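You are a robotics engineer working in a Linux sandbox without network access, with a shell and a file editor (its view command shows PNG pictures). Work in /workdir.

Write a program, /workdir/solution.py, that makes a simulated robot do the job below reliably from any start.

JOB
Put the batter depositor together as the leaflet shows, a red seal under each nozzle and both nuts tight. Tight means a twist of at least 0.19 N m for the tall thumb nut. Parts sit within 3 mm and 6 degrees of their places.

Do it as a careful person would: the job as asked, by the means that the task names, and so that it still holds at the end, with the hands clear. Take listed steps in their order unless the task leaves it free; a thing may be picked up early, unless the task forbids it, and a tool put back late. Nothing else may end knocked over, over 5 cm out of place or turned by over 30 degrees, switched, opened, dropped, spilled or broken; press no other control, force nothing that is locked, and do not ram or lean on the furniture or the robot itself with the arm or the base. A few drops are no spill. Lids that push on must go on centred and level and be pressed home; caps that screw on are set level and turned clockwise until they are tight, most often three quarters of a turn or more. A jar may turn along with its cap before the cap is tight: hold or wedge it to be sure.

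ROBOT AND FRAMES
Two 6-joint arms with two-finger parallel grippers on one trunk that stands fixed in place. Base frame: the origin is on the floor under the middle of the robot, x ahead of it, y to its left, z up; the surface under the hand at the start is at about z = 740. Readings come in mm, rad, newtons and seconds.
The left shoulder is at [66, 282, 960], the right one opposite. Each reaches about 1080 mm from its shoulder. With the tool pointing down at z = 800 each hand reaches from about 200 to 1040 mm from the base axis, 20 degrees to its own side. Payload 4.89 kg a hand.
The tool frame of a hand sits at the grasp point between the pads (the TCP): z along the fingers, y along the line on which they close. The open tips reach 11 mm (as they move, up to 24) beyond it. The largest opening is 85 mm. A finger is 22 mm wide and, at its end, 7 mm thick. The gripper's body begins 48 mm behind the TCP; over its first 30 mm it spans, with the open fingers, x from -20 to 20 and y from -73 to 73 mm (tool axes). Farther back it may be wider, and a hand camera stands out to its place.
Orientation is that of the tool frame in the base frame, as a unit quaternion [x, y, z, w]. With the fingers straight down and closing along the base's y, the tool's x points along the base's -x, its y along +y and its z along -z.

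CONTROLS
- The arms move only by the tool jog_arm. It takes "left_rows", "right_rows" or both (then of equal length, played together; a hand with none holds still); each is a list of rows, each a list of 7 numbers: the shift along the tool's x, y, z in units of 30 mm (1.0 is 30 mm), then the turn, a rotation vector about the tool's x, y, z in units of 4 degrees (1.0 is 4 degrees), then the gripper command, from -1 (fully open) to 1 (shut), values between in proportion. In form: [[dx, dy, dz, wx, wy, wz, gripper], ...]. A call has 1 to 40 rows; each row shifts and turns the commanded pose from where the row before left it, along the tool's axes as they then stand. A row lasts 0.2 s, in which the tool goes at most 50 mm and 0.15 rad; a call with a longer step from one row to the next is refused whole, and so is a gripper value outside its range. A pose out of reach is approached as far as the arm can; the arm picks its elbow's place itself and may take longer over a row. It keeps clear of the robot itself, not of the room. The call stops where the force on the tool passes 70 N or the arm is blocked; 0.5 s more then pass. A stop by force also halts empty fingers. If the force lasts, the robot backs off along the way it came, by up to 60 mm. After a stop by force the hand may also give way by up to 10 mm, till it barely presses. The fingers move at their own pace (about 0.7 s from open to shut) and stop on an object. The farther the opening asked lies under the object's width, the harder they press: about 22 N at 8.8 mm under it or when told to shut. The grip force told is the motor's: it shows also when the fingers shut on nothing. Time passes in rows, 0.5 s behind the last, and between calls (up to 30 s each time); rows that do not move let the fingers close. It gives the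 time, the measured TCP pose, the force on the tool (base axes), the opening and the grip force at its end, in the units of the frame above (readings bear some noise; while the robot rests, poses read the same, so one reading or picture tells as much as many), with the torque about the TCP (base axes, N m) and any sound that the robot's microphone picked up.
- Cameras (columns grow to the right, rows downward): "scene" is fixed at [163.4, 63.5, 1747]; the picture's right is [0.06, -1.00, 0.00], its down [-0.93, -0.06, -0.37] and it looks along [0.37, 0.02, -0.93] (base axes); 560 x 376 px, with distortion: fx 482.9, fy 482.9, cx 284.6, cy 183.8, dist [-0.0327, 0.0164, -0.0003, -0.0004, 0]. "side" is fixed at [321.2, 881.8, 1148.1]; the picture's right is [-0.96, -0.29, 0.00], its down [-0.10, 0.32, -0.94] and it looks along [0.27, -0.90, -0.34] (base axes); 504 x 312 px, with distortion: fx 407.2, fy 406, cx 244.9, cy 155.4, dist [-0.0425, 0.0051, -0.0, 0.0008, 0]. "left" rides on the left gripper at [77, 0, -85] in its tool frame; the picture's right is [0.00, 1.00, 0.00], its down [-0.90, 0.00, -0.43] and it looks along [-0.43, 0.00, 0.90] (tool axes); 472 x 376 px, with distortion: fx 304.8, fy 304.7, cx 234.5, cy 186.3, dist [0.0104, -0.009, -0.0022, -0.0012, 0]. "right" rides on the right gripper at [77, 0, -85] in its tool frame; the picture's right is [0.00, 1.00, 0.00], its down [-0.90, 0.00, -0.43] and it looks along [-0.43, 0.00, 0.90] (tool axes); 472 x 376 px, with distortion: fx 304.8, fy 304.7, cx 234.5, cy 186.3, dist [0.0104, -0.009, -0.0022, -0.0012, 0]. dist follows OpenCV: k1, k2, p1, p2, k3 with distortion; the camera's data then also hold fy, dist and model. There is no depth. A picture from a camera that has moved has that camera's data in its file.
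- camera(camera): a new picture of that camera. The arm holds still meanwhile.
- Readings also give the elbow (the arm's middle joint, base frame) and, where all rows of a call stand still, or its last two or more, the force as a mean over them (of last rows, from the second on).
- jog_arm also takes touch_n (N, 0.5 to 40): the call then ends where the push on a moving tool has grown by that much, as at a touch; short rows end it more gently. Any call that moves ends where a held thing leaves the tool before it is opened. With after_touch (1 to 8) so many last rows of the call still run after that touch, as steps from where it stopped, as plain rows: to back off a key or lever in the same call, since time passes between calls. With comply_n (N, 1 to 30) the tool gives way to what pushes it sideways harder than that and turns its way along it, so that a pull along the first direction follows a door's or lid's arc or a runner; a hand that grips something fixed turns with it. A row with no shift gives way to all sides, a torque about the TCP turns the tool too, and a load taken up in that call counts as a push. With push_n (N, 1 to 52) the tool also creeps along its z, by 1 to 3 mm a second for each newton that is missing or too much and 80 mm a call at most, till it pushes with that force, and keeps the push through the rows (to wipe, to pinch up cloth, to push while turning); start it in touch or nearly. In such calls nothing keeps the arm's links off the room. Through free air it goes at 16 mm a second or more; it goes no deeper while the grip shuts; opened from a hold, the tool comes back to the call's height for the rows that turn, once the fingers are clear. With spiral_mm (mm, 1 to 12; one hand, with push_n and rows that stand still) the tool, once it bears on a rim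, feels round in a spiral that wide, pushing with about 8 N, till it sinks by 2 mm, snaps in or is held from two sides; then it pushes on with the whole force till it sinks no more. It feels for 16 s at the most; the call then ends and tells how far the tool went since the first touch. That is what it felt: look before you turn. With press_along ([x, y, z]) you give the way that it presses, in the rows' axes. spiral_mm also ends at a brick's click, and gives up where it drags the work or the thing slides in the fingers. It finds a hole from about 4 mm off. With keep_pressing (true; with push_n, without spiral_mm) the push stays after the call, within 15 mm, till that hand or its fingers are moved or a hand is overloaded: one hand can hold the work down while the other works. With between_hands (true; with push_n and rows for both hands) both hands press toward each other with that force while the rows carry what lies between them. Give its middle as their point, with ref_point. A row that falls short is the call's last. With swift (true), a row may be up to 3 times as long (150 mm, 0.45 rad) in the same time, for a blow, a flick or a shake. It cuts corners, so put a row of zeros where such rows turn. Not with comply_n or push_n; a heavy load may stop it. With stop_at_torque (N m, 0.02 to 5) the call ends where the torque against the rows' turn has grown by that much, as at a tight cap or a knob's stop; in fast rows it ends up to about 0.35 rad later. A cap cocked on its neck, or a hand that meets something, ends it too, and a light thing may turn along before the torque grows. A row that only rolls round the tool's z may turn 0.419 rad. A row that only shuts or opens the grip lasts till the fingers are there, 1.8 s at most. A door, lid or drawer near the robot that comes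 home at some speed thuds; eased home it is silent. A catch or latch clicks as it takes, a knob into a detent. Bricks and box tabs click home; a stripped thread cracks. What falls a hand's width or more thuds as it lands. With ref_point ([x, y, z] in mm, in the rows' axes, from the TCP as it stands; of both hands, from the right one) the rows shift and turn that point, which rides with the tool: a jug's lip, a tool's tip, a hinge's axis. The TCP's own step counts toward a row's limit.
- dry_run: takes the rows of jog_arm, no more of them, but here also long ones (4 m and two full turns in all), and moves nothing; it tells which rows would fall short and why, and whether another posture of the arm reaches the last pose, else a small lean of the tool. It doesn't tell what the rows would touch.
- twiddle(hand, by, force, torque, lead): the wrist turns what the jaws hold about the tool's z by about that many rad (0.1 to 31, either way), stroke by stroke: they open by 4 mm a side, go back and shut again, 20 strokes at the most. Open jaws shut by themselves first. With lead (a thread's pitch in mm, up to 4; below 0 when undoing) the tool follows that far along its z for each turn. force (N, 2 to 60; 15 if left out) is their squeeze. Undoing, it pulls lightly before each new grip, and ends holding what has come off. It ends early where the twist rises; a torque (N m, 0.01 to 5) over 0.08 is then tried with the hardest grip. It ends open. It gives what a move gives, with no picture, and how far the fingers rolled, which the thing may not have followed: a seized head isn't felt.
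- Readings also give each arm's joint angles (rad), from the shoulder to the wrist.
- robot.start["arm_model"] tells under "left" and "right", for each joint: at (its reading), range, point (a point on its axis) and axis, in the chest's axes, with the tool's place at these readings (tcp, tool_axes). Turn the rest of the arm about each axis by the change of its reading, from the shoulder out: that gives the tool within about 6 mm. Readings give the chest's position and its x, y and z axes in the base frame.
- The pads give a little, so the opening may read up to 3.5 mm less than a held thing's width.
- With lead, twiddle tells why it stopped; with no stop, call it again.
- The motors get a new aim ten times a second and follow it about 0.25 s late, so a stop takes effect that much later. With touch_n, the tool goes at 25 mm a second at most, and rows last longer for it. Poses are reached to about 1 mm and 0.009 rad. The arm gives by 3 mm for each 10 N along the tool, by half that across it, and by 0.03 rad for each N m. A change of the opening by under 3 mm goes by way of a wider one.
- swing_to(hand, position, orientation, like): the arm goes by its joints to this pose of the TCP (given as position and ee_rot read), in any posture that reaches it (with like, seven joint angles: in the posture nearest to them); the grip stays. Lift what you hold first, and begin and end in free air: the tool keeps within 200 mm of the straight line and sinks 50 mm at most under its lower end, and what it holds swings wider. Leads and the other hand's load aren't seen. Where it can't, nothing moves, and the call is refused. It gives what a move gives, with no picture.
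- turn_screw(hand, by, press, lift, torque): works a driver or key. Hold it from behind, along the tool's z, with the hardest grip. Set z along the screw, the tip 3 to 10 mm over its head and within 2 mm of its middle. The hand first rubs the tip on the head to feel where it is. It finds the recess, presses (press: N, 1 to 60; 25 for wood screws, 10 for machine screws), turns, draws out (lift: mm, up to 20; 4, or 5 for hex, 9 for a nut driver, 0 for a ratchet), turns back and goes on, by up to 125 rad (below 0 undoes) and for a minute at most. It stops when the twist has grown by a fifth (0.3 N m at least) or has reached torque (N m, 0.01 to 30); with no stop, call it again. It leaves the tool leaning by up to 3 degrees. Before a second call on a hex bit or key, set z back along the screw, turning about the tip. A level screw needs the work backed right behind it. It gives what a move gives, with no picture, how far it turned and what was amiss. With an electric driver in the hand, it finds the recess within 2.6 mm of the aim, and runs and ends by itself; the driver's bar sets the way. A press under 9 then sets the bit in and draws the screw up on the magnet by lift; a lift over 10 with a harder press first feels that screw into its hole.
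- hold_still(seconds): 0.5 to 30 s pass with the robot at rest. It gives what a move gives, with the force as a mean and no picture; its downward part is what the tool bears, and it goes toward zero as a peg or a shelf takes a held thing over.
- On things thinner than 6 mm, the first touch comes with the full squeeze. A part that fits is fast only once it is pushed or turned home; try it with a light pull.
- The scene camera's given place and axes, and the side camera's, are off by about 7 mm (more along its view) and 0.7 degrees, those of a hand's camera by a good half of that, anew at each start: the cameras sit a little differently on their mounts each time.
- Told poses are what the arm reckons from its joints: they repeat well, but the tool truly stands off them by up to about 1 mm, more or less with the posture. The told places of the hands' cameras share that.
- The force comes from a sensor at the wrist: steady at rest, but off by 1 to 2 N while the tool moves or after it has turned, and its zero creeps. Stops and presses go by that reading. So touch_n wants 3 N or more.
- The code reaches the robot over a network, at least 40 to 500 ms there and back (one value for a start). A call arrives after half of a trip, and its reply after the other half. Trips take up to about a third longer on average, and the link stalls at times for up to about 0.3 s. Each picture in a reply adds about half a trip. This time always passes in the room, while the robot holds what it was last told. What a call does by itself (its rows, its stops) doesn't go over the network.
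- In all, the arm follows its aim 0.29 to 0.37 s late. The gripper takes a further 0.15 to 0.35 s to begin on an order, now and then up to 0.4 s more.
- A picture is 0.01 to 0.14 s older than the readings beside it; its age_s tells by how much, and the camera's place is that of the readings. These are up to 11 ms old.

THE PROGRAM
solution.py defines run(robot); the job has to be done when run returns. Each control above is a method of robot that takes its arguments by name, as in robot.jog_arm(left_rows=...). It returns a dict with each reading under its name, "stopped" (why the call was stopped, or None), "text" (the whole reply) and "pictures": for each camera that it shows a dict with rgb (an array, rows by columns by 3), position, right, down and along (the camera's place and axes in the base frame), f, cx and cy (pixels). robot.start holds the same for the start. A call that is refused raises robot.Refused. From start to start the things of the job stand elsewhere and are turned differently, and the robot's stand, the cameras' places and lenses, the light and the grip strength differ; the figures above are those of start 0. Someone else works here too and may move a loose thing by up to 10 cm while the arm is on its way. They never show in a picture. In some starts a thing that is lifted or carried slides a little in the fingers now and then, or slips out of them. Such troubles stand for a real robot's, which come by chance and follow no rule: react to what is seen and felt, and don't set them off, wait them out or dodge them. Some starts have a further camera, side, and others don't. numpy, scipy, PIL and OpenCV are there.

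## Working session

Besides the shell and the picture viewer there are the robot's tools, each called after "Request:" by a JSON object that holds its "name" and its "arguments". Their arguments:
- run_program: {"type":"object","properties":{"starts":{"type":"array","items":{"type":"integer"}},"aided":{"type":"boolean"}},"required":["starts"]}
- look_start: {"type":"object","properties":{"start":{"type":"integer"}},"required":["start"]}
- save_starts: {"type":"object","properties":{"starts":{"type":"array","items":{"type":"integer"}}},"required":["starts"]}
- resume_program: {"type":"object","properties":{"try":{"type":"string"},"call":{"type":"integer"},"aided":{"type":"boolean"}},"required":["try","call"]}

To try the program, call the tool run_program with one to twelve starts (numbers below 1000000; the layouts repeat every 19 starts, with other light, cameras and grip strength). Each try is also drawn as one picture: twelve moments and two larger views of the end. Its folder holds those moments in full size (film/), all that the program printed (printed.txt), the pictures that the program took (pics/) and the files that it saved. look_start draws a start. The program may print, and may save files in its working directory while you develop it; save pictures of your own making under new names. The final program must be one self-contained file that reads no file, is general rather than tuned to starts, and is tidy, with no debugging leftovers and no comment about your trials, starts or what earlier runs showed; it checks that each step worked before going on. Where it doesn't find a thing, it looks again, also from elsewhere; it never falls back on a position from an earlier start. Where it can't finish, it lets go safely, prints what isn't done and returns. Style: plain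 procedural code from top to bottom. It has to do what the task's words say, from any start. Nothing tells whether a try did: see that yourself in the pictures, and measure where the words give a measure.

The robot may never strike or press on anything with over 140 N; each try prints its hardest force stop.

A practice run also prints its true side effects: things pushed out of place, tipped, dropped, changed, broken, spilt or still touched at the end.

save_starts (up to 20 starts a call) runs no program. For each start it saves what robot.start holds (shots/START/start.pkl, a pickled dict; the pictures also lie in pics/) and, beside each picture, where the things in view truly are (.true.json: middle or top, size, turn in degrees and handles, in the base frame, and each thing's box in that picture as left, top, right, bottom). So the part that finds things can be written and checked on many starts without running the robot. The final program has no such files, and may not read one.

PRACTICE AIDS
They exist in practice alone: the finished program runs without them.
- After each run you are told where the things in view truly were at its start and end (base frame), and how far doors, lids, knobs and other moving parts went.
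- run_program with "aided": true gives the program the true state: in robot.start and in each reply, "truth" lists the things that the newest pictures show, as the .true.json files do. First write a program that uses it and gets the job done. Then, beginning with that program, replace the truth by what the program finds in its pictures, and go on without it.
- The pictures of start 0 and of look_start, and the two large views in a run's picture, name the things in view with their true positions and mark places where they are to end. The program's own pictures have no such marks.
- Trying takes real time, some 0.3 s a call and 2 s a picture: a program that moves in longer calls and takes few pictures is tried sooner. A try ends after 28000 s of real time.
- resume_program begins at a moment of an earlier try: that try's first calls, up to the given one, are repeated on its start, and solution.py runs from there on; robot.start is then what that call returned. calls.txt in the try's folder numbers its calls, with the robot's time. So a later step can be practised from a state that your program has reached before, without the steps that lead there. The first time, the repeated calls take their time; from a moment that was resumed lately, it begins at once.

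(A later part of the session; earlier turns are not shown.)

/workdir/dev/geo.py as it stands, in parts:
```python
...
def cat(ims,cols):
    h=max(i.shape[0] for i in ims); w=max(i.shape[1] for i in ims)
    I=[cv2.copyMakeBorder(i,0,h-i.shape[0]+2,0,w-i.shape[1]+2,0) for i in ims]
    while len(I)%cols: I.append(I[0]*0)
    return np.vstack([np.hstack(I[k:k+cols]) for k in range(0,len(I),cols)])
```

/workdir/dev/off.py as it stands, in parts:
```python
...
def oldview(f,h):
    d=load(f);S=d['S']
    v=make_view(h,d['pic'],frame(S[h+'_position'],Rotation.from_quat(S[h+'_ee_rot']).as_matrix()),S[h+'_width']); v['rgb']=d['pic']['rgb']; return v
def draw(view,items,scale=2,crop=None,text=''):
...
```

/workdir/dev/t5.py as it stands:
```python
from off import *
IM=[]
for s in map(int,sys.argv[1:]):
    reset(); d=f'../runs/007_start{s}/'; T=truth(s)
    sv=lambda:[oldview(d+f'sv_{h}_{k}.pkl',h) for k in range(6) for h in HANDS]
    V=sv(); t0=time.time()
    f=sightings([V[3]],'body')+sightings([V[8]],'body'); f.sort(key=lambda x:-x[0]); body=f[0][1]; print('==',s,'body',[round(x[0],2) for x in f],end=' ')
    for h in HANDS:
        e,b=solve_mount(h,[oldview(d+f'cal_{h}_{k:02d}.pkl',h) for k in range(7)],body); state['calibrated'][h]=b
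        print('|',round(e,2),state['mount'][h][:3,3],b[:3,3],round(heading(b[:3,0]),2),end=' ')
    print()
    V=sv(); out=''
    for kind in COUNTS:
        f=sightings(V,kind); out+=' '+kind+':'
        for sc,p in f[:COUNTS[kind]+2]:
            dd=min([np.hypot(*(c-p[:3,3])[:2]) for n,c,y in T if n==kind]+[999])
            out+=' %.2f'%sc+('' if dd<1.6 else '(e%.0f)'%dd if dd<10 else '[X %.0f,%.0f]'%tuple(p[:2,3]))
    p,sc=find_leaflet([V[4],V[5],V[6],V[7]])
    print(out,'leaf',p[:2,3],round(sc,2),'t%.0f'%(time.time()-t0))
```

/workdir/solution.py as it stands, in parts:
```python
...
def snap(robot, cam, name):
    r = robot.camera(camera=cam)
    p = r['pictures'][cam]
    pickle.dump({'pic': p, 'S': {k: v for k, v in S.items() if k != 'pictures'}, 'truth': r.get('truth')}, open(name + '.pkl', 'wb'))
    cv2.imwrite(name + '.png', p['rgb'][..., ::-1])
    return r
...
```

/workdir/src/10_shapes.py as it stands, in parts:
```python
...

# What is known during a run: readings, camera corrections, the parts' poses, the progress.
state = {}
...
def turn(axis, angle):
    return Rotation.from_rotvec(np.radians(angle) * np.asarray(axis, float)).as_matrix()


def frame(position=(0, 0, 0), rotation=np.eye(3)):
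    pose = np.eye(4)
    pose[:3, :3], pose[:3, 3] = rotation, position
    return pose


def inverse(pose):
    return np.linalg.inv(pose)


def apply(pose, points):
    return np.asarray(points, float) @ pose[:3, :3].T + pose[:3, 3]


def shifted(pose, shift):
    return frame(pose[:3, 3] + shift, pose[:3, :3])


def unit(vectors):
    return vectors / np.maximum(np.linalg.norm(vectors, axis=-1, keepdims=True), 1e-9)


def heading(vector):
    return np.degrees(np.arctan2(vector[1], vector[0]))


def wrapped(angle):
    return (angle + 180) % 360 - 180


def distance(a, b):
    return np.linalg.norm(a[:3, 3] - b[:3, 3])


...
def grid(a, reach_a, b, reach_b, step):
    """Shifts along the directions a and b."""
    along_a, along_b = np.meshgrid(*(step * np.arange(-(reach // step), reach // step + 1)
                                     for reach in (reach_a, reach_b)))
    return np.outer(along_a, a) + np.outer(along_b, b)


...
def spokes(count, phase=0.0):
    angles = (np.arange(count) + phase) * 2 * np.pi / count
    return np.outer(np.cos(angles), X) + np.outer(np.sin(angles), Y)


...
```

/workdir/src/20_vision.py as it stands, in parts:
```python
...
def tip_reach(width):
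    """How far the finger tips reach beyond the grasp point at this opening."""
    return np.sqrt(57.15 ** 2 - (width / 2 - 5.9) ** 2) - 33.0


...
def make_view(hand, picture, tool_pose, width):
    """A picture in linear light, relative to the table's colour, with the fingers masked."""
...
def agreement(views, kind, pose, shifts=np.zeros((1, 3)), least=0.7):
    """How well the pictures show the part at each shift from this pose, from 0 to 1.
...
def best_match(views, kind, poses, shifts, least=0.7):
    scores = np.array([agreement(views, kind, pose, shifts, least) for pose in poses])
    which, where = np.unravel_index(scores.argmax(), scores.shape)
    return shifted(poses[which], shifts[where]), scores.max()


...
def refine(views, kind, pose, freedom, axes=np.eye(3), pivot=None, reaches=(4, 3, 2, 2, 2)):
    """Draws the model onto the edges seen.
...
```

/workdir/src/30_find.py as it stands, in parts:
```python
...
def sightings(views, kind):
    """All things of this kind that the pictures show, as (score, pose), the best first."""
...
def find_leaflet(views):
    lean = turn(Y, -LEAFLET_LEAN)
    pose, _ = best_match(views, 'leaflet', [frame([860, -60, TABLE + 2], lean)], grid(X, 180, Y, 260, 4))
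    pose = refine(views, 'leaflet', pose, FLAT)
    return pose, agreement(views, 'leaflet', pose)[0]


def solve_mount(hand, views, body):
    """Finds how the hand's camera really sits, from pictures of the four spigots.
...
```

```bash
cd /workdir
cat > src/40_motion.py <<'E'


# ---------------------------------------------------------------- reach and room

def slab(x0, x1, half_width, heights, step=6.0):
    xs, ys = (np.linspace(a, b, int((b - a) / step) + 2) for a, b in ((x0, x1), (-half_width, half_width)))
    return np.array(list(itertools.product(xs, ys, heights)))


SOLIDS = {kind: np.vstack([spokes(16) * r + Z * z for r, z in profile]) for kind, profile in PROFILES.items()}
SOLIDS.update(
    valve=np.vstack([slab(-124, VALVE_TIP, 7, (0, 12)), slab(-154, -124, 13, (0, 14, 28))]),
    plate=slab(-124, 124, 19, (0, 8)),
    block=slab(-25, 25, 25, (8, 22)),
    leaflet=slab(0, 325, 212, (0,), 12),
    body=np.vstack([slab(-132, 132, 58, (3,)), slab(-128, 128, 40, (22,), 10), slab(-124, 124, 22, (42, 57, DECK)),
                    slab(-72, 72, 9, (SPIGOT_TOP,)), *(spokes(6) * 3 + [x, 0, STUD_TOP] for x in STUDS)]))


def obstacles(but=None):
    """Points on everything that is known to stand on the table."""
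    things = [(thing['kind'], thing['pose']) for thing in state['things'] if thing is not but]
    if state['body'] is not None:
        things += [('body', state['body'])] + [(kind, state['body'] @ seat) for kind, seat in state['fitted']]
    return np.vstack([np.zeros((1, 3))] + [apply(pose, SOLIDS[kind]) for kind, pose in things])


def clearance(pose, width, points, load=None):
    """The gap between these points and the hand (with the points of its load, in the tool's frame)."""
    tip, half = tip_reach(width), width / 2
    local = apply(inverse(pose), points[np.linalg.norm(points - pose[:3, 3], axis=1) < 380])
    if not len(local):
        return 100.0
    folded = np.column_stack([local[:, 0], np.abs(local[:, 1]), local[:, 2]])
    boxes = [(folded, (-11, 0, tip - 38), (11, half + 7.5, tip)),
             (folded, (-9, 0, tip - 38), (9, half + 14, tip - 12)),
             (folded, (-20, 0, -60), (20, half + 32, tip - 38)),
             (folded, (-20, 0, -105), (20, 62 + half / 4, -42)),
             (folded, (-45, 0, -300), (45, 45, -70)),
             (folded, (40, 0, -130), (108, 24, -72))]
    if load is not None:
        boxes.append((local, load.min(axis=0), load.max(axis=0)))
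    return min(np.linalg.norm(np.maximum(np.maximum(low - p, p - high), 0), axis=1).min() for p, low, high in boxes)


def pointing(yaw, pitch=0.0, roll=0.0):
    """The tool pointing down; with pitch, its fingers lean toward the heading `yaw`."""
    return turn(Z, yaw) @ turn(Y, -pitch) @ turn(X, roll) @ np.diag([-1.0, 1.0, -1.0])


def posture(hand, pose):
    """The arm's stretch from shoulder to wrist, its heading, and the wrist's roll."""
    wrist = pose[:3, 3] - 242 * pose[:3, 2] - [60, 420 * SIDE[hand], 960]
    azimuth = heading(wrist) + SIDE[hand] * np.degrees(np.arcsin(134 / max(np.hypot(*wrist[:2]), 134)))
    sideways = turn(Z, azimuth) @ Y
    forward = unit(np.cross(pose[:3, 2], sideways))
    stretch = np.linalg.norm(wrist - sideways * (wrist @ sideways) - 100 * forward)
    roll = np.degrees(np.arctan2(np.cross(forward, pose[:3, 0]) @ pose[:3, 2], -forward @ pose[:3, 0]))
    return stretch, azimuth, roll


def reachable(hand, pose):
    stretch, _, roll = posture(hand, pose)
    return 150 < stretch < 800 and abs(roll) < 165


def within_reach(hand, pose):
    """The pose, drawn toward the shoulder as far as the arm needs."""
    for _ in range(60):
        stretch, azimuth, _ = posture(hand, pose)
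        if stretch < 800:
            break
        pose = shifted(pose, turn(Z, azimuth) @ X * -5)
    return pose


def between(hand, start, end, step):
    """Poses from start to end, eased at both ends, turning the way that the wrist allows."""
    ends = []
    for pose in (start, end):
        axis = np.cross(-Z, pose[:3, 2])
        lean = unit(axis) * np.degrees(np.arctan2(np.linalg.norm(axis), -pose[2, 2]))
        near = sum(posture(hand, pose)[1:])
        yaw = near + wrapped(heading(turn(lean, -1) @ -pose[:3, 0]) - near)
        ends.append(np.concatenate([pose[:3, 3], lean, [yaw]]))
    span = ends[1] - ends[0]
    count = int(max(np.linalg.norm(span[:3]) / step, np.linalg.norm(span[3:]) / 6.5)) + 1
    shares = np.cumsum([0.4, *np.ones(count), 0.4] if count > 1 else [1.0])
    return [frame(v[:3], turn(v[3:6], 1) @ pointing(v[6])) for v in ends[0] + np.outer(shares / shares[-1], span)]


# ---------------------------------------------------------------- moving
# A step that goes wrong raises RuntimeError; the part's loop then clears up and tries again.

def note(reply):
    state['readings'].update(reply)
    return reply


def tool(hand):
    readings = state['readings']
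    return frame(readings[hand + '_position'], Rotation.from_quat(readings[hand + '_ee_rot']).as_matrix())


def opening(hand):
    return state['readings'][hand + '_width']


def force(hand):
    return np.array(state['readings'][hand + '_force'])


def jog(robot, hand, poses, **options):
    """Plays the poses as rows. Returns why the robot stopped early, or None."""
    rows, last = [], tool(hand)
    for pose in poses:
        step = inverse(last) @ pose
        rows.append(np.concatenate([step[:3, 3] / 30, Rotation.from_matrix(step[:3, :3]).as_rotvec(degrees=True) / 4,
                                    [np.clip(1 - state['asked'][hand] / 42.5, -1, 1)]]).tolist())
        last = pose
    for first in range(0, len(rows), 40):
        stopped = note(robot.jog_arm(**{hand + '_rows': rows[first:first + 40]}, **options))['stopped']
        if stopped:
            return stopped
    return None


def set_fingers(robot, hand, width):
    if width != state['asked'][hand]:
        state['asked'][hand] = width
        jog(robot, hand, [tool(hand)] * 2)


def move(robot, hand, *goals):
    """Straight moves through free air. The last row is a short one, since the arm lands best after such a row."""
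    poses = [tool(hand)]
    for goal in goals:
        poses += between(hand, poses[-1], goal, 45 if state['held'][hand] is None else 32)
    back = poses[-2][:3, 3] - poses[-1][:3, 3]
    poses.insert(-1, shifted(poses[-1], 4 * (unit(back) if np.linalg.norm(back) > 3 else Z)))
    stopped = jog(robot, hand, poses[1:])
    if stopped:
        raise RuntimeError(f'the {hand} arm stopped: {stopped}')


def feel(robot, hand, goal, limit, step=2.5):
    """A slow straight move that ends at a touch. Returns whether it was ended."""
    start = tool(hand)
    count = max(int(distance(start, goal) / step), 1)
    way = goal[:3, 3] - start[:3, 3]
    return jog(robot, hand, [shifted(goal, -way * k / count) for k in reversed(range(count))], touch_n=limit)


def travel(robot, hand, goal):
    """Up, across above whatever is in the way, and down to the goal."""
    start, held, points = tool(hand), state['held'][hand], obstacles()
    load = None if held is None else apply(held['pose'], SOLIDS[held['kind']])
    routes = []
    for height in (185, 230, 280, 340):
        ends = [within_reach(hand, shifted(pose, Z * max(TABLE + height - pose[2, 3], 0))) for pose in (start, goal)]
        gap = min(clearance(pose, state['asked'][hand] or opening(hand), points, load)
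                  for pose in between(hand, *ends, 20))
        routes.append((gap, ends))
        if gap > 15:
            break
    move(robot, hand, *max(routes, key=lambda route: route[0])[1], goal)


def park(robot, hand):
    rest = frame([380, 500 * SIDE[hand], TABLE + 330], pointing(0))
    if distance(tool(hand), rest) > 20:
        travel(robot, hand, rest)


def make_way(robot, hand):
    park(robot, HANDS[1 - HANDS.index(hand)])


# ---------------------------------------------------------------- looking

def look(robot, hand):
    return make_view(hand, robot.camera(camera=hand)['pictures'][hand], tool(hand), opening(hand))


def aimed_at(point, rotation, reach):
    return frame(point - rotation @ (LENS + GAZE * reach), rotation)


def scan(robot, offset=0.0):
    """Pictures of the whole table from both hands."""
    views = []
    for hand in HANDS:
        make_way(robot, hand)
        set_fingers(robot, hand, 85)
        inner, outer = (60, 290) if hand == 'left' else (-160, -390)
        for x, y in ((440, inner), (630, inner), (810, inner), (810, outer), (630, outer), (440, outer)):
            goal = aimed_at(np.array([x - abs(offset), y + offset, TABLE + 420]), pointing(0, -15), 0)
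            travel(robot, hand, within_reach(hand, goal))
            views.append(look(robot, hand))
    return views


def calibrate(robot, hand):
    make_way(robot, hand)
    top, yaw = apply(state['body'], SPIGOT_TOP * Z), heading(state['body'][:3, 0]) - 90
    views = []
    for swing, pitch, roll, reach in ((-80, 0, 0, 215), (0, 0, 25, 220), (0, 20, 0, 220), (0, 0, -25, 220),
                                      (0, 0, 0, 330), (45, -10, 0, 215), (90, 20, 0, 230), (90, 0, 0, 205)):
        travel(robot, hand, within_reach(hand, aimed_at(top, pointing(yaw - SIDE[hand] * swing, pitch, roll), reach)))
        views.append(look(robot, hand))
    error, body = solve_mount(hand, views, state['body'])
    if error > 1.0:
        state['mount'][hand] = np.eye(4)
        raise RuntimeError(f'the {hand} camera does not see the body in one place')
    state['calibrated'][hand] = body[2, 3]
    state['body'] = body


def on_free_table(pose, things):
    """Whether a loose part can stand here: in this job's area, and not inside another thing."""
    leaflet = state['leaflet']
    ahead, aside = pose[:2, 3] - leaflet[:2, 3]
    if abs(aside) > 460 or (ahead > -5 and abs(aside) < 210):
        return False
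    if np.all(np.abs(apply(inverse(state['body']), pose[:3, 3])[:2]) < (132, 58)):
        return False
    return all(np.linalg.norm((apply(thing['pose'], SOLIDS[thing['kind']]) - pose[:3, 3])[:, :2], axis=1).min() > 10
               for thing in things)


def survey(robot, offset=0.0):
    """Finds the body, the leaflet and all loose parts; calibrates the cameras the first time."""
    views = scan(robot, offset)
    if not state['fitted']:
        bodies = sightings(views, 'body')
        if not bodies or bodies[0][0] < 0.6:
            raise RuntimeError('the body is not in sight')
        body = bodies[0][1]
        state['body'] = body @ frame(rotation=turn(Z, 0 if body[1, 0] > 0 else 180))
    for hand in HANDS:
        if hand not in state['calibrated']:
            calibrate(robot, hand)
    state['leaflet'] = find_leaflet([view for view in views if view['told'][0, 3] > 680])[0]
    things = [{'kind': 'leaflet', 'pose': state['leaflet']}]
    for kind in ('plate', 'valve', 'block', 'seal', 'pin', 'nut', 'nozzle'):
        loose = COUNTS[kind] - sum(fitted == kind for fitted, _ in state['fitted'])
        if loose:
            poses = [pose for score, pose in sightings(views, kind)
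                     if score > (0.45 if kind == 'nozzle' else 0.8) and on_free_table(pose, things)]
            things += [{'kind': kind, 'pose': pose} for pose in poses[:loose]]
    state['things'] = things
E
cat > src/50_task.py <<'E'


# ---------------------------------------------------------------- picking up

# Where a part is gripped: its width there, and the finger tips' place in the part's frame.
GRIPS = {'valve': (14, (-30, 0, 1.5)), 'pin': (16, (0, 0, 19.5)), 'seal': (30, (0, 0, 1.5)),
         'nozzle': (23.6, (0, 0, 5)), 'plate': (38, (0, 0, 1.5)), 'nut': (26, (0, 0, 13))}
SPARE = 16.0


def grasp_pose(kind, pose, yaw, pitch):
    width, tips = GRIPS[kind]
    if kind not in PROFILES:
        yaw += heading(pose[:3, 0])
    rotation = pointing(yaw, pitch)
    raised = 11 * abs(np.sin(np.radians(pitch)))
    return frame(apply(pose, tips) + Z * raised - rotation[:, 2] * tip_reach(width), rotation)


def plan_grasp(thing):
    """The hand, yaw and pitch that take this thing with the most room to spare, after their cost."""
    kind, pose, points = thing['kind'], thing['pose'], obstacles(but=thing)
    options = []
    for hand, yaw, pitch in itertools.product(('right',) if kind == 'valve' else HANDS,
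                                              range(-180, 180, 15 if kind in PROFILES else 180), (0, 8, 16, 24)):
        grasp = grasp_pose(kind, pose, yaw, pitch)
        if reachable(hand, grasp) and reachable(hand, shifted(grasp, 50 * Z)):
            gap = clearance(grasp, GRIPS[kind][0] + SPARE, points)
            cost = (3 * max(15 - gap, 0) + 20 * max(4 - gap, 0) + 1.5 * pitch
                    + abs(wrapped(heading(-grasp[:3, 0]) + 60 * SIDE[hand])) / 20
                    - SIDE[hand] * np.clip(pose[1, 3] - state['body'][1, 3], -150, 150) / 15)
            options.append((cost, hand, yaw, pitch))
    if not options:
        raise RuntimeError(f'the {kind} is out of reach')
    return min(options)


def locate(view, kind, pose):
    pose, _ = best_match([view], kind, [pose], grid(X, 9, Y, 9, 1), 0.4)
    pose = refine([view], kind, pose, FLAT)
    return pose, agreement([view], kind, pose, least=0.4)[0]


def pick(robot, kind):
    loose = [thing for thing in state['things'] if thing['kind'] == kind]
    if not loose:
        raise RuntimeError(f'no loose {kind} is in sight')
    (_, hand, yaw, pitch), thing = min(((plan_grasp(thing), thing) for thing in loose), key=lambda item: item[0])
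    width = GRIPS[kind][0]
    make_way(robot, hand)
    state['asked'][hand] = width + SPARE
    travel(robot, hand, shifted(grasp_pose(kind, thing['pose'], yaw, pitch), 45 * Z))
    pose, score = locate(look(robot, hand), kind, thing['pose'])
    if score < 0.45:
        raise RuntimeError(f'the {kind} is not where it was')
    thing['pose'] = pose
    grasp = grasp_pose(kind, pose, yaw, pitch)
    move(robot, hand, shifted(grasp, 36 * Z))
    if feel(robot, hand, grasp, 6, 4):
        raise RuntimeError(f'the fingers met something beside the {kind}')
    set_fingers(robot, hand, 0)
    if not width - 5 < opening(hand) < width + 2:
        raise RuntimeError(f'the fingers missed the {kind}')
    held = inverse(tool(hand)) @ pose
    held[1, 3] = 0
    state['held'][hand] = {'kind': kind, 'pose': held}
    state['things'] = [other for other in state['things'] if other is not thing]
    check_hold(look(robot, hand))
    return hand


def check_hold(view):
    held = state['held'][view['hand']]
    kind, pose = held['kind'], view['tool'] @ held['pose']
    freedom = np.array([1, 0.3, 1, 0, 1, 0] if kind in PROFILES else [1, 0.5, 1, 0, 1, 0.5])
    pose = refine([view], kind, pose, freedom, view['tool'][:3, :3], apply(pose, GRIPS[kind][1]))
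    return inverse(view['tool']) @ pose, held['pose'], agreement([view], kind, pose, least=0.3)[0]


def check_body(view):
    pose, _ = best_match([view], 'mouths', [state['body']], grid(X, 4, Y, 4, 1), 0.25)
    pose[2, 3] = state['calibrated'][view['hand']]
    pose = refine([view], 'mouths', pose, np.array([2, 2, 0, 0, 0, 0.1]))
    return pose, agreement([view], 'mouths', pose, least=0.25)[0]


def place(robot, hand, kind, seat, depth):
    held = state['held'][hand]
    spins = [frame(rotation=turn(Z, a)) for a in {'valve': (0,), 'plate': (0, 180)}.get(kind, range(0, 360, 1))]
    seat = min((seat @ spin for spin in spins),
               key=lambda s: -SIDE[hand] * (s @ inverse(held['pose']))[0, 0])
    body = state['body']
    way = body[:3, 0] if kind == 'valve' else -Z
    offset = {'valve': (-60, 50, 80), 'plate': (0, 50, 65)}.get(kind, (0, 0, depth + 42))
    travel(robot, hand, body @ shifted(seat, offset) @ inverse(held['pose']))
    view = look(robot, hand)
    inhand = check_hold(view)[0]
    if kind not in PROFILES:
        held['pose'] = inhand
    if kind == 'pin':
        hole, score = locate(view, 'pin hole', body @ frame([PIN_HOLE, 0, 62]))
        goal = shifted(body @ seat, hole[:3, 3] - apply(body, [PIN_HOLE, 0, 62]))
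    else:
        state['body'] = check_body(view)[0]
        goal = state['body'] @ seat
    if kind == 'nut':
        locate(view, 'stud', goal)
    goal = goal @ inverse(held['pose'])
    if kind == 'valve':
        move(robot, hand, shifted(goal, -way * (depth + 15) + 80 * Z), shifted(goal, -way * (depth + 15)), shifted(goal, -way * (depth + 5)))
        feel(robot, hand, shifted(goal, -way * (depth - 15)), 4)
        feel(robot, hand, shifted(goal, -way * (depth - 155)), 6, 5)
    else:
        move(robot, hand, shifted(goal, Z * (depth + 20)), shifted(goal, Z * (depth + 4)))
        feel(robot, hand, shifted(goal, -2 * Z), 5)
    mark('seat', kind, inverse(state['body']) @ tool(hand) @ held['pose'])
    look(robot, hand)
    if kind == 'nut':
        for _ in range(5):
            reply = note(robot.twiddle(hand=hand, by=31, force=15, torque=0.25, lead=1.0))
            state['asked'][hand] = opening(hand)
            mark('nut', inverse(state['body']) @ tool(hand) @ held['pose'])
            look(robot, hand)
            if reply['stopped'] or 'twist' in reply['text']:
                break
    set_fingers(robot, hand, GRIPS[kind][0] + 12)
    state['held'][hand] = None
    move(robot, hand, shifted(tool(hand), 50 * Z))
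    view = look(robot, hand)
    if kind == 'valve':
        pusher = frame(apply(state['body'], [-154 - 11, 0, 52 + tip_reach(0)]), tool(hand)[:3, :3])
        state['asked'][hand] = 4
        move(robot, hand, shifted(pusher, -way * (depth - 155 + 12) + 50 * Z), shifted(pusher, -way * (depth - 155 + 12)))
        feel(robot, hand, shifted(pusher, -way * 6), 6, 5)
        feel(robot, hand, shifted(pusher, way * 1.5), 4)
        mark('pushed', inverse(state['body']) @ tool(hand))
        move(robot, hand, shifted(tool(hand), -way * 8), shifted(tool(hand), -way * 8 + 70 * Z))
        view = look(robot, hand)
    state['fitted'].append((kind, seat))
    if kind == 'nozzle':
        state['covered'].add(seat[0, 3])
    mark('after', inverse(state['body']) @ locate(view, kind, state['body'] @ seat)[0])


def run(robot):
    state.update(readings=dict(robot.start), mount={hand: np.eye(4) for hand in HANDS}, calibrated={},
                 wood={hand: [] for hand in HANDS}, asked={hand: 85 for hand in HANDS},
                 held={hand: None for hand in HANDS}, things=[], body=None, fitted=[], covered=set())
    survey(robot)
    steps = ([('valve', 0, BORE_FLOOR, 276), ('pin', PIN_HOLE, PIN_SEAT, 17)] + [('seal', x, DECK, 16) for x in PORTS]
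             + [('nozzle', x, NOZZLE_SEAT, 8) for x in PORTS[::-1]] + [('plate', 0, PLATE_SEAT, 35)]
             + [('nut', x, NUT_SEAT, 15) for x in STUDS])
    for kind, x, z, depth in steps:
        place(robot, pick(robot, kind), kind, frame([x, 0, z]), depth)
    for hand in HANDS:
        park(robot, hand)
E
cat > dev/footer.py <<'E'


# ======================= development tracing (not part of the final program)
import pickle as _pk, time as _tm, traceback as _tb
_L = {'f': None, 'n': 0, 'calls': 0, 'truth': {}, 'depth': 0}
def _fmt(a):
    if isinstance(a, np.ndarray) and a.shape == (4, 4):
        R = a[:3, :3]
        s = 1 if R[2, 2] > 0 else -1
        return '<%.1f %.1f %.1f y%.1f z(%.1f %.1f)%s>' % (*a[:3, 3], heading(s * R[:, 0]), *np.degrees(np.arcsin(np.clip(R[:2, 2], -1, 1))), '' if s > 0 else 'v')
    if isinstance(a, np.ndarray): return str(np.round(a, 1).tolist()) if a.size < 8 else 'arr%s' % (a.shape,)
    if isinstance(a, dict):
        if 'told' in a: return 'v%d' % a.get('n', -1)
        if 'kind' in a: return a['kind'] + _fmt(a['pose'])
        return 'dict'
    if isinstance(a, (list, tuple)): return '[' + ' '.join(_fmt(x) for x in a[:7]) + ']'
    if isinstance(a, (float, np.floating)): return '%.2f' % a
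    if isinstance(a, _Proxy): return ''
    return str(a)
def mark(*a):
    _L['f'].write('%s#%d %s\n' % (' ' * _L['depth'], _L['calls'], ' '.join(_fmt(x) for x in a))); _L['f'].flush()
_STD = ('clock', 'left_', 'right_', 'chest', 'left joints', 'right joints', 'truth')
class _Proxy:
    def __init__(s, r): s.r = r; s.start = r.start; s.Refused = r.Refused
    def __getattr__(s, name):
        def f(**kw):
            rep = getattr(s.r, name)(**kw); _L['calls'] += 1
            if name == 'camera':
                _L['pic'] = rep['pictures'][kw['camera']]; _L['tr'] = rep.get('truth')
                for t in rep.get('truth') or []:
                    key = (t['name'], tuple(t['centre']), t['tilt'])
                    if key not in _L['truth']:
                        _L['truth'][key] = 1
                        if _L['n'] >= 12: mark('TRUTH', t['name'], np.array(t['centre']), t['yaw'], 'tilt', t['tilt'])
            else:
                h = kw.get('hand') or ('left' if 'left_rows' in kw else 'right')
                extra = [l for l in rep['text'].split('\n') if not l.startswith(_STD)]
                opt = {k: v for k, v in kw.items() if not k.endswith('rows')}
                if h + '_position' in rep:
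                    mark('~' if not (opt or extra) else '+', name if name != 'jog_arm' else '', h[0], len(kw.get(h + '_rows', [])), str(opt or ''), frame(rep[h + '_position'], Rotation.from_quat(rep[h + '_ee_rot']).as_matrix()), 'F', str(rep[h + '_force']), 'T', str(rep[h + '_wrist_torque']), 'w', str(rep[h + '_width']), str(rep[h + '_finger_force']), 't', str(rep['clock']), ' | '.join(extra))
            return rep
        return f
_look = look
def look(robot, hand):
    v = _look(robot, hand); v['n'] = _L['n']; _L['n'] += 1
    st = {k: x for k, x in state.items() if k != 'readings'}
    _pk.dump({'hand': hand, 'pic': _L['pic'], 'tool': v['tool'], 'width': opening(hand), 'state': st, 'truth': _L['tr'], 'call': _L['calls']}, open('v_%03d.pkl' % v['n'], 'wb'))
    return v
def _trace(name, enter):
    g = globals()[name]
    def f(*a, **kw):
        if enter: mark('>', name, *a, *kw.values()); _L['depth'] += 1
        try:
            r = g(*a, **kw)
        except Exception as e:
            mark('!', name, repr(e)); raise
        finally:
            _L['depth'] -= enter
        if not enter: mark(name, *a, *kw.values(), '->', r)
        elif r is not None: mark('<', name, r)
        return r
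    globals()[name] = f
for _n in TRACE_IN.split():
    if _n in globals(): _trace(_n, 1)
for _n in TRACE_OUT.split():
    if _n in globals(): _trace(_n, 0)
_run = run
def run(robot):
    _L['f'] = open('log.txt', 'w')
    try:
        (globals().get('experiment') or _run)(_Proxy(robot))
    except Exception:
        mark(_tb.format_exc()); print(_tb.format_exc()[-600:])
    mark('cpu', _tm.process_time())
E
cat > dev/trace.py <<'E'
TRACE_IN = 'survey pick place'
TRACE_OUT = 'solve_mount plan_grasp locate check_hold check_body find_leaflet'
E
cat > dev/build.sh <<'E'
#!/bin/bash
cd /workdir
cat src/[0-9]*.py > solution.py
if [ "$1" = dev ]; then cat $2 dev/trace.py dev/footer.py >> solution.py; fi
python3 -c "import solution"
E
chmod +x dev/build.sh; dev/build.sh dev
```

```text
(no output)
```

Request:
{"name": "run_program", "arguments": {"starts": [0], "aided": true}}

```text
start 0: the program ran to its end; ended at 810 s after 263 calls; force stops 0; side effects: none; picture: runs/008_start0/film.png
truly, at the start (base frame, mm): depositor body middle [602.0, 84.0, 793.0], turned -88.0 degrees; slide valve middle [425.0, -184.0, 754.0], turned -173.0 degrees; stop pin middle [718.0, 134.0, 757.0], turned -59.0 degrees; red seal middle [527.0, 345.0, 744.0], turned 88.0 degrees; steel nozzle middle [729.0, 80.0, 759.0], turned -15.0 degrees; red seal middle [396.0, 181.0, 744.0], turned 67.0 degrees; steel nozzle middle [632.0, -159.0, 759.0], turned -46.0 degrees; red seal middle [616.0, 329.0, 744.0], turned -127.0 degrees; steel nozzle middle [723.0, -182.0, 759.0], turned -170.0 degrees; red seal middle [712.0, 362.0, 744.0], turned 131.0 degrees; steel nozzle middle [749.0, -280.0, 759.0], turned -36.0 degrees; clamp plate middle [501.0, 189.0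, 744.0], turned -89.0 degrees; tall thumb nut middle [734.0, -40.0, 754.0], turned 89.0 degrees; tall thumb nut middle [712.0, 20.0, 754.0], turned 71.0 degrees; pin block middle [730.0, 245.0, 751.0], turned -90.0 degrees; leaflet middle [879.0, 0.0, 873.0], turned -90.0 degrees
truly, at the end (base frame, mm): depositor body middle [602.0, 84.0, 793.0], turned -88.0 degrees; slide valve middle [602.0, 83.0, 804.0], turned -88.0 degrees; stop pin middle [596.0, 221.0, 801.0], turned -87.0 degrees; red seal middle [602.0, 105.0, 816.0], turned 91.0 degrees; steel nozzle middle [605.0, 19.0, 841.0], turned 17.0 degrees; red seal middle [600.0, 147.0, 816.0], turned 43.0 degrees; steel nozzle middle [600.0, 147.0, 839.0], turned -13.0 degrees; red seal middle [603.0, 63.0, 816.0], turned -158.0 degrees; steel nozzle middle [602.0, 105.0, 839.0], turned -137.0 degrees; red seal middle [605.0, 21.0, 816.0], turned 108.0 degrees; steel nozzle middle [604.0, 62.0, 839.0], turned -6.0 degrees; clamp plate middle [604.0, 82.0, 840.0], turned -88.0 degrees; tall thumb nut middle [607.0, -26.0, 842.0], turned -94.0 degrees; tall thumb nut middle [767.0, 163.0, 752.0], turned -78.0 degrees; grinding cone middle [525.0, -510.0, 751.0], turned -90.0 degrees; flour drawer middle [542.0, -606.0, 760.0], turned -84.0 degrees
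```

```bash
cd /workdir; grep -v ' ~ ' runs/008_start0/log.txt | cut -c1-330 | head -70
```

```text
#0 > survey 
 #43 solve_mount left [v12 v13 v14 v15 v16 v17 v18] <599.5 87.5 740.0 y92.6 z(0.0 0.0)> -> [0.35 <602.7 85.0 739.7 y92.6 z(0.0 0.0)>]
 #60 solve_mount right [v20 v21 v22 v23 v24 v25 v26] <602.7 85.0 739.7 y92.6 z(0.0 0.0)> -> [0.23 <602.5 84.4 740.2 y92.6 z(0.0 0.0)>]
 #60 find_leaflet [v2 v3 v8 v9] -> [<783.2 -0.6 742.0 y-0.1 z(-55.0 0.1)> 0.84]
#60 > pick  valve
 #60 plan_grasp valve<425.5 -183.3 740.0 y6.8 z(0.0 0.0)> -> [-7.34 right 0 0]
 #62 locate v28 valve <425.5 -183.3 740.0 y6.8 z(0.0 0.0)> -> [<425.7 -183.3 740.0 y6.8 z(0.0 0.0)> 0.95]
 #64 +  r 8 {'touch_n': 6} <396.3 -186.7 766.4 y6.7 z(-0.2 -0.2)v> F [-0.3, -0.4, 0.0] T [0.07, -0.07, -0.01] w 29.6 0.0 t 150.5 
 #66 TRUTH slide valve [424.0, -183.0, 754.0] -173.00 tilt 0
 #66 check_hold v29 -> [<-29.6 0.8 26.2 y-0.2 z(-0.2 -0.2)v> <-29.6 0.0 26.6 y-0.1 z(-0.3 -0.2)v> 0.98]
#66 < pick right
#66 > place  right valve <0.0 0.0 50.0 y0.0 z(0.0 0.0)> 276
 #68 TRUTH slide valve [555.0, 21.0, 884.0] -87.00 tilt 0
 #68 check_hold v30 -> [<-30.0 0.4 26.1 y-0.2 z(-0.2 -0.2)v> <-29.6 0.0 26.6 y-0.1 z(-0.3 -0.2)v> 0.96]
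 #68 check_body v30 -> [<602.3 84.7 740.2 y92.6 z(0.0 0.0)> 0.99]
 #70 +  r 7 {'touch_n': 4} <615.1 -206.5 815.7 y92.3 z(-0.0 0.3)v> F [0.5, -0.5, -0.1] T [0.07, 0.1, 0.03] w 14.1 22.3 t 166.0 
 #71 +  r 28 {'touch_n': 6} <609.1 -66.7 816.2 y92.4 z(0.4 0.1)v> F [-0.8, -0.9, 0.1] T [-0.02, -0.02, 0.02] w 14.1 21.4 t 172.6 
 #71 seat valve <-121.5 0.2 49.9 y0.0 z(0.1 0.2)>
 #72 TRUTH slide valve [608.0, -38.0, 804.0] -87.00 tilt 0
 #77 +  r 25 {'touch_n': 6} <611.4 -85.0 816.7 y92.4 z(0.4 0.1)v> F [-0.3, -0.8, 0.4] T [0.09, -0.06, 0.0] w 3.2 0.0 t 186.2 
 #78 +  r 2 {'touch_n': 4} <609.8 -80.6 815.7 y92.4 z(0.4 0.1)v> F [0.4, -1.1, 0.0] T [-0.06, 0.04, 0.01] w 2.9 0.1 t 187.9 stopped in row 2 (right hand): the force on the tool changed by as much as was asked; the commanded pose now lies on the row's line, as far along as the tool got
 #78 pushed <-165.5 0.0 75.5 y-0.2 z(0.1 -0.4)v>
 #80 TRUTH slide valve [602.0, 83.0, 804.0] -88.00 tilt 0
 #80 locate v33 valve <602.3 84.7 790.2 y92.6 z(0.0 0.0)> -> [<600.9 77.9 790.2 y92.3 z(0.0 0.0)> 0.14]
 #80 after <-6.8 1.7 50.0 y-0.3 z(0.0 0.0)>
#80 > pick  pin
 #80 plan_grasp pin<718.6 135.6 740.0 y0.1 z(0.0 0.0)> -> [-3.39 left -60 0]
 #83 locate v34 pin <718.6 135.6 740.0 y0.1 z(0.0 0.0)> -> [<718.7 134.9 740.0 y-0.2 z(0.0 0.0)> 0.98]
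 #85 +  l 8 {'touch_n': 6} <718.5 134.8 784.1 y-60.0 z(-0.3 0.3)v> F [0.3, 0.5, -0.8] T [-0.07, 0.03, -0.02] w 31.7 0.0 t 206.3 
 #87 TRUTH stop pin [719.0, 134.0, 758.0] -59.00 tilt 1
 #87 check_hold v35 -> [<-0.5 0.0 44.3 y-59.8 z(0.7 -0.1)v> <-0.3 0.0 43.8 y-59.8 z(0.5 -0.1)v> 0.28]
#87 < pick left
#87 > place  left pin <137.0 0.0 45.0 y0.0 z(0.0 0.0)> 17
 #89 TRUTH stop pin [596.0, 221.0, 861.0] -87.00 tilt 0
 #89 check_hold v36 -> [<-0.6 0.1 44.3 y-59.8 z(0.7 -0.1)v> <-0.3 0.0 43.8 y-59.8 z(0.5 -0.1)v> 0.00]
 #89 locate v36 pin hole <596.1 221.6 802.2 y92.6 z(0.0 0.0)> -> [<596.5 222.3 802.2 y92.6 z(0.0 0.0)> 0.99]
 #91 +  l 9 {'touch_n': 5} <596.4 221.9 827.7 y-87.6 z(-0.3 0.6)v> F [-0.3, -0.2, 0.9] T [0.02, -0.06, 0.01] w 16.0 22.0 t 218.3 stopped in row 9 (left hand): the force on the tool changed by as much as was asked; the commanded pose now lies on the row's line, as far along as the tool got
 #91 seat pin <137.5 -0.1 43.7 y-120.3 z(-0.2 -0.2)>
 #92 TRUTH stop pin [596.0, 222.0, 802.0] -87.00 tilt 1
 #95 TRUTH stop pin [596.0, 221.0, 801.0] -87.00 tilt 0
 #95 locate v38 pin <596.1 221.6 785.2 y-27.4 z(0.0 0.0)> -> [<596.3 222.9 785.2 y-27.6 z(0.0 0.0)> 0.80]
 #95 after <138.3 -0.2 45.0 y-120.2 z(0.0 0.0)>
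#95 > pick  seal
 #95 plan_grasp seal<712.2 363.1 740.0 y-0.0 z(0.0 0.0)> -> [-10.00 left -60 0]
 #95 plan_grasp seal<396.5 181.7 740.0 y0.0 z(0.0 0.0)> -> [-6.46 left -60 0]
 #95 plan_grasp seal<615.8 330.7 740.0 y-0.0 z(0.0 0.0)> -> [-10.00 left -60 0]
 #95 plan_grasp seal<527.2 346.7 740.0 y-0.0 z(0.0 0.0)> -> [-8.50 left -90 0]
 #97 locate v39 seal <712.2 363.1 740.0 y-0.0 z(0.0 0.0)> -> [<712.1 363.0 740.0 y-0.0 z(0.0 0.0)> 0.99]
 #99 +  l 8 {'touch_n': 6} <712.2 361.9 765.1 y-59.8 z(-0.1 -0.4)v> F [-0.3, 0.1, 0.4] T [0.01, -0.01, 0.0] w 45.6 0.0 t 233.2 
 #101 TRUTH red seal [713.0, 362.0, 744.0] 132.00 tilt 1
 #101 check_hold v40 -> [<0.7 0.5 24.4 y-60.3 z(-0.4 0.2)v> <1.0 0.0 24.9 y-60.3 z(-0.6 0.2)v> 0.95]
#101 < pick left
#101 > place  left seal <-63.0 0.0 72.0 y0.0 z(0.0 0.0)> 16
 #103 TRUTH red seal [606.0, 20.0, 874.0] 105.00 tilt 1
 #103 check_hold v41 -> [<0.8 0.3 24.5 y-60.3 z(-0.7 0.2)v> <1.0 0.0 24.9 y-60.3 z(-0.6 0.2)v> 0.57]
 #103 check_body v41 -> [<602.4 84.8 739.7 y92.6 z(0.0 0.0)> 0.99]
 #105 +  l 8 {'touch_n': 5} <605.2 21.5 850.1 y-88.1 z(0.5 -0.5)v> F [-0.3, 0.1, -0.7] T [0.0, 0.02, -0.02] w 29.1 21.4 t 245.6 stopped in row 5 (left hand): the force on the tool changed by as much as was asked; the commanded pose now lies on the row's line, as far along as the tool got
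 #105 seat seal <-62.5 -0.2 85.5 y-120.4 z(-0.1 0.3)>
 #106 TRUTH red seal [606.0, 21.0, 830.0] 104.00 tilt 1
 #109 TRUTH red seal [605.0, 21.0, 816.0] 108.00 tilt 0
 #109 locate v43 seal <605.2 21.9 811.7 y-27.4 z(0.0 0.0)> -> [<605.3 22.1 811.7 y-27.4 z(0.0 0.0)> 0.78]
 #109 after <-62.8 -0.1 72.0 y-120.0 z(0.0 0.0)>
#109 > pick  seal
 #109 plan_grasp seal<396.5 181.7 740.0 y0.0 z(0.0 0.0)> -> [-6.46 left -60 0]
 #109 plan_grasp seal<615.8 330.7 740.0 y-0.0 z(0.0 0.0)> -> [-10.00 left -60 0]
 #109 plan_grasp seal<527.2 346.7 740.0 y-0.0 z(0.0 0.0)> -> [-8.50 left -90 0]
 #111 locate v44 seal <615.8 330.7 740.0 y-0.0 z(0.0 0.0)> -> [<615.9 330.7 740.0 y-0.0 z(0.0 0.0)> 0.99]
 #113 +  l 9 {'touch_n': 6} <616.0 331.0 764.7 y-59.7 z(-0.1 -0.1)v> F [-0.2, -0.1, 0.0] T [0.01, -0.04, 0.02] w 46.4 0.1 t 259.6 
 #115 TRUTH red seal [617.0, 330.0, 746.0] -128.00 tilt 5
 #115 check_hold v45 -> [<-0.8 0.6 23.5 y-59.7 z(0.2 0.1)v> <-0.2 0.0 24.6 y-59.7 z(-0.1 0.1)v> 0.94]
```

```bash
cd /workdir; sed -i 's/the force on the tool changed by as much as was asked; the commanded pose now lies on the row.s line, as far along as the tool got/TOUCH/' runs/008_start0/log.txt; grep -v ' ~ ' runs/008_start0/log.txt | tail -n +71 | grep -E "seat|twiddle|TRUTH (steel|clamp|tall)|'touch_n': 5|check_body| nut <|stud" | grep -v -E 'plan_grasp|place|locate v.. nut' | cut -c1-400 | tail -n +10 | head -64; cat > dev/sv.py <<'E'
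from off import *
def view(run,n):
    d=load(f'/workdir/runs/{run}/v_{n:03d}.pkl'); state.clear(); state.update(d['state'])
    v=make_view(d['hand'],d['pic'],d['tool'],d['width']); v['rgb']=d['pic']['rgb']; v['truth']=d['truth']; v['call']=d['call']; v['n']=n; return v
if __name__=='__main__':
    run=sys.argv[1]; cols=int(sys.argv[2]); sc=float(sys.argv[3]); I=[]
    for n in map(int,sys.argv[4:]):
        v=view(run,n); h=state['held'][v['hand']]
        I.append(draw(v,[(h['kind'],v['tool']@h['pose'])] if h else [],sc,text='v%d #%d'%(n,v['call'])))
    cv2.imwrite('/workdir/dev/a.png',cat(I,cols))
E
cd dev; python3 sv.py 008_start0 4 1 30 33 35 36 41 45 60 61 62 81 82 86
```

```text
 #158 TRUTH steel nozzle [632.0, -158.0, 759.0] -46.00 tilt 0
 #160 TRUTH steel nozzle [599.0, 147.0, 888.0] -13.00 tilt 0
 #160 check_body v61 -> [<602.9 84.5 740.2 y92.6 z(0.0 0.0)> 0.99]
 #162 +  r 5 {'touch_n': 5} <600.1 147.7 849.3 y92.3 z(0.3 0.0)v> F [0.0, 0.5, 0.8] T [-0.04, 0.03, -0.01] w 23.2 21.8 t 354.9 stopped in row 5 (right hand): TOUCH
 #162 seat nozzle <63.2 -0.3 79.6 y-60.1 z(0.0 0.2)>
 #163 TRUTH steel nozzle [600.0, 146.0, 839.0] -13.00 tilt 0
 #172 TRUTH steel nozzle [723.0, -181.0, 759.0] -170.00 tilt 0
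 #174 TRUTH steel nozzle [601.0, 104.0, 889.0] -137.00 tilt 0
 #174 check_body v66 -> [<602.6 84.4 740.2 y92.6 z(0.0 0.0)> 0.65]
 #176 +  r 5 {'touch_n': 5} <601.3 106.2 848.7 y92.3 z(-0.1 -0.1)v> F [-1.0, -0.5, 3.7] T [-0.07, 0.01, -0.01] w 23.2 22.1 t 380.4 
 #176 seat nozzle <21.3 0.4 79.8 y-59.9 z(0.1 0.0)>
 #177 TRUTH steel nozzle [601.0, 105.0, 839.0] -137.00 tilt 0
 #188 TRUTH steel nozzle [602.0, 62.0, 890.0] -4.00 tilt 0
 #188 check_body v71 -> [<602.6 84.4 740.2 y92.6 z(0.0 0.0)> 0.58]
 #190 +  r 5 {'touch_n': 5} <603.4 63.5 848.9 y92.3 z(0.4 -0.4)v> F [0.0, -0.2, 0.3] T [0.03, -0.01, -0.01] w 23.2 21.1 t 407.0 stopped in row 5 (right hand): TOUCH
 #190 seat nozzle <-21.2 -0.0 79.7 y-60.2 z(0.4 -0.1)>
 #191 TRUTH steel nozzle [603.0, 62.0, 839.0] -4.00 tilt 0
 #194 TRUTH steel nozzle [604.0, 62.0, 839.0] -4.00 tilt 0
 #200 TRUTH steel nozzle [730.0, 80.0, 759.0] -15.00 tilt 0
 #202 TRUTH steel nozzle [605.0, 21.0, 889.0] 17.00 tilt 0
 #202 check_body v76 -> [<602.4 84.5 740.2 y92.6 z(0.0 0.0)> 0.42]
 #204 +  r 5 {'touch_n': 5} <605.3 21.4 849.1 y92.5 z(0.0 -0.0)v> F [0.7, -0.1, 0.4] T [0.04, 0.11, 0.0] w 23.2 21.7 t 431.2 stopped in row 5 (right hand): TOUCH
 #204 seat nozzle <-62.9 -0.1 79.6 y-60.1 z(0.1 0.1)>
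 #205 TRUTH steel nozzle [605.0, 20.0, 839.0] 17.00 tilt 0
 #208 TRUTH steel nozzle [605.0, 21.0, 839.0] 17.00 tilt 0
 #217 TRUTH clamp plate [553.0, 80.0, 892.0] -87.00 tilt 0
 #217 check_body v81 -> [<603.2 84.7 739.7 y92.6 z(0.0 0.0)> 0.87]
 #219 +  l 16 {'touch_n': 5} <603.0 84.8 849.6 y-87.7 z(0.3 -0.2)v> F [-0.3, 0.1, 0.4] T [-0.03, -0.02, 0.03] w 38.1 21.9 t 465.1 stopped in row 16 (left hand): TOUCH
 #219 seat plate <0.0 0.1 85.6 y0.2 z(0.2 0.2)>
 #220 TRUTH steel nozzle [602.0, 105.0, 839.0] -137.00 tilt 0
 #220 TRUTH clamp plate [603.0, 84.0, 830.0] -88.00 tilt 1
 #230 TRUTH tall thumb nut [733.0, -39.0, 754.0] 89.00 tilt 0
 #232 TRUTH tall thumb nut [608.0, -25.0, 902.0] 121.00 tilt 0
 #232 check_body v86 -> [<602.2 84.3 740.2 y92.6 z(0.0 0.0)> 0.62]
 #232 locate v86 stud <607.1 -25.6 831.2 y33.6 z(0.0 0.0)> -> [<607.2 -28.1 831.2 y33.6 z(0.0 0.0)> 0.87]
 #234 +  r 8 {'touch_n': 5} <607.1 -26.0 874.8 y92.8 z(-0.1 -0.1)v> F [0.1, -0.6, 0.4] T [0.06, 0.01, 0.01] w 25.9 21.8 t 496.2 stopped in row 7 (right hand): TOUCH
 #234 seat nut <-110.5 0.1 97.9 y-59.0 z(-0.0 -0.3)>
 #235 TRUTH tall thumb nut [607.0, -26.0, 852.0] 121.00 tilt 0
 #236 + twiddle r 0 {'hand': 'right', 'by': 31, 'force': 15, 'torque': 0.25, 'lead': 1.0} <607.4 -25.5 871.9 y-127.3 z(-0.1 0.1)v> F [4.2, 0.0, -14.3] T [-0.3, 0.63, -0.16] w 38.7 0.1 t 563.5 fingers rolled: 19.548 | strokes: 7
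 #236 nut <-109.8 -0.2 95.0 y80.9 z(0.1 0.0)>
 #237 TRUTH tall thumb nut [607.0, -26.0, 849.0] 81.00 tilt 0
 #238 + twiddle r 0 {'hand': 'right', 'by': 31, 'force': 15, 'torque': 0.25, 'lead': 1.0} <607.1 -26.1 869.3 y-127.1 z(0.6 0.4)v> F [4.3, 0.0, -14.7] T [-0.27, 0.62, -0.16] w 38.7 0.0 t 627.9 fingers rolled: 15.708 | strokes: 6
 #238 nut <-110.3 -0.3 92.5 y81.1 z(-0.2 0.7)>
 #239 TRUTH clamp plate [603.0, 83.0, 830.0] -88.00 tilt 1
 #239 TRUTH tall thumb nut [607.0, -26.0, 846.0] -100.00 tilt 0
 #240 + twiddle r 0 {'hand': 'right', 'by': 31, 'force': 15, 'torque': 0.25, 'lead': 1.0} <606.9 -26.3 866.8 y-126.8 z(0.7 -0.2)v> F [4.0, 0.1, -14.5] T [-0.33, 0.56, -0.16] w 38.7 0.1 t 692.1 fingers rolled: 15.708 | strokes: 6
 #240 nut <-110.8 -0.2 90.0 y81.4 z(0.4 0.8)>
 #241 TRUTH steel nozzle [605.0, 20.0, 840.0] 17.00 tilt 5
 #241 TRUTH clamp plate [603.0, 83.0, 835.0] -88.00 tilt 5
 #241 TRUTH tall thumb nut [607.0, -26.0, 844.0] 80.00 tilt 0
 #242 + twiddle r 0 {'hand': 'right', 'by': 31, 'force': 15, 'torque': 0.25, 'lead': 1.0} <607.3 -25.9 865.3 y9.4 z(1.0 -0.1)v> F [1.2, 0.1, -5.6] T [-0.14, 0.16, -0.08] w 39.2 0.0 t 752.0 fingers rolled: 9.652 | strokes: 6 | stopped: the twist at the wrist rose to the torque asked for
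 #242 nut <-110.4 -0.8 88.5 y-142.4 z(-0.0 1.1)>
 #243 TRUTH steel nozzle [605.0, 20.0, 840.0] 17.00 tilt 4
 #243 TRUTH clamp plate [603.0, 83.0, 840.0] -88.00 tilt 9
 #243 TRUTH tall thumb nut [607.0, -26.0, 842.0] -94.00 tilt 0
 #254 TRUTH tall thumb nut [597.0, 194.0, 902.0] 104.00 tilt 0
 #254 check_body v95 -> [<603.1 84.2 740.2 y92.6 z(0.0 0.0)> 0.80]
 #254 locate v95 stud <598.1 194.1 831.2 y32.6 z(0.0 0.0)> -> [<598.6 200.8 831.2 y32.6 z(0.0 0.0)> 0.73]
 #256 +  r 11 {'touch_n': 5} <599.0 192.9 889.4 y92.3 z(-0.2 -0.4)v> F [-0.1, 0.1, -0.8] T [-0.02, -0.01, 0.01] w 24.8 22.1 t 776.5 stopped in row 4 (right hand): TOUCH
 #256 seat nut <108.9 -0.6 112.5 y-60.2 z(-0.1 -0.1)>
 #257 TRUTH steel nozzle [605.0, 19.0, 840.0] 17.00 tilt 6
 #257 TRUTH steel nozzle [604.0, 62.0, 839.0] -5.00 tilt 1
 #257 TRUTH clamp plate [604.0, 83.0, 840.0] -88.00 tilt 9
 #257 TRUTH tall thumb nut [599.0, 192.0, 876.0] 107.00 tilt 8
```

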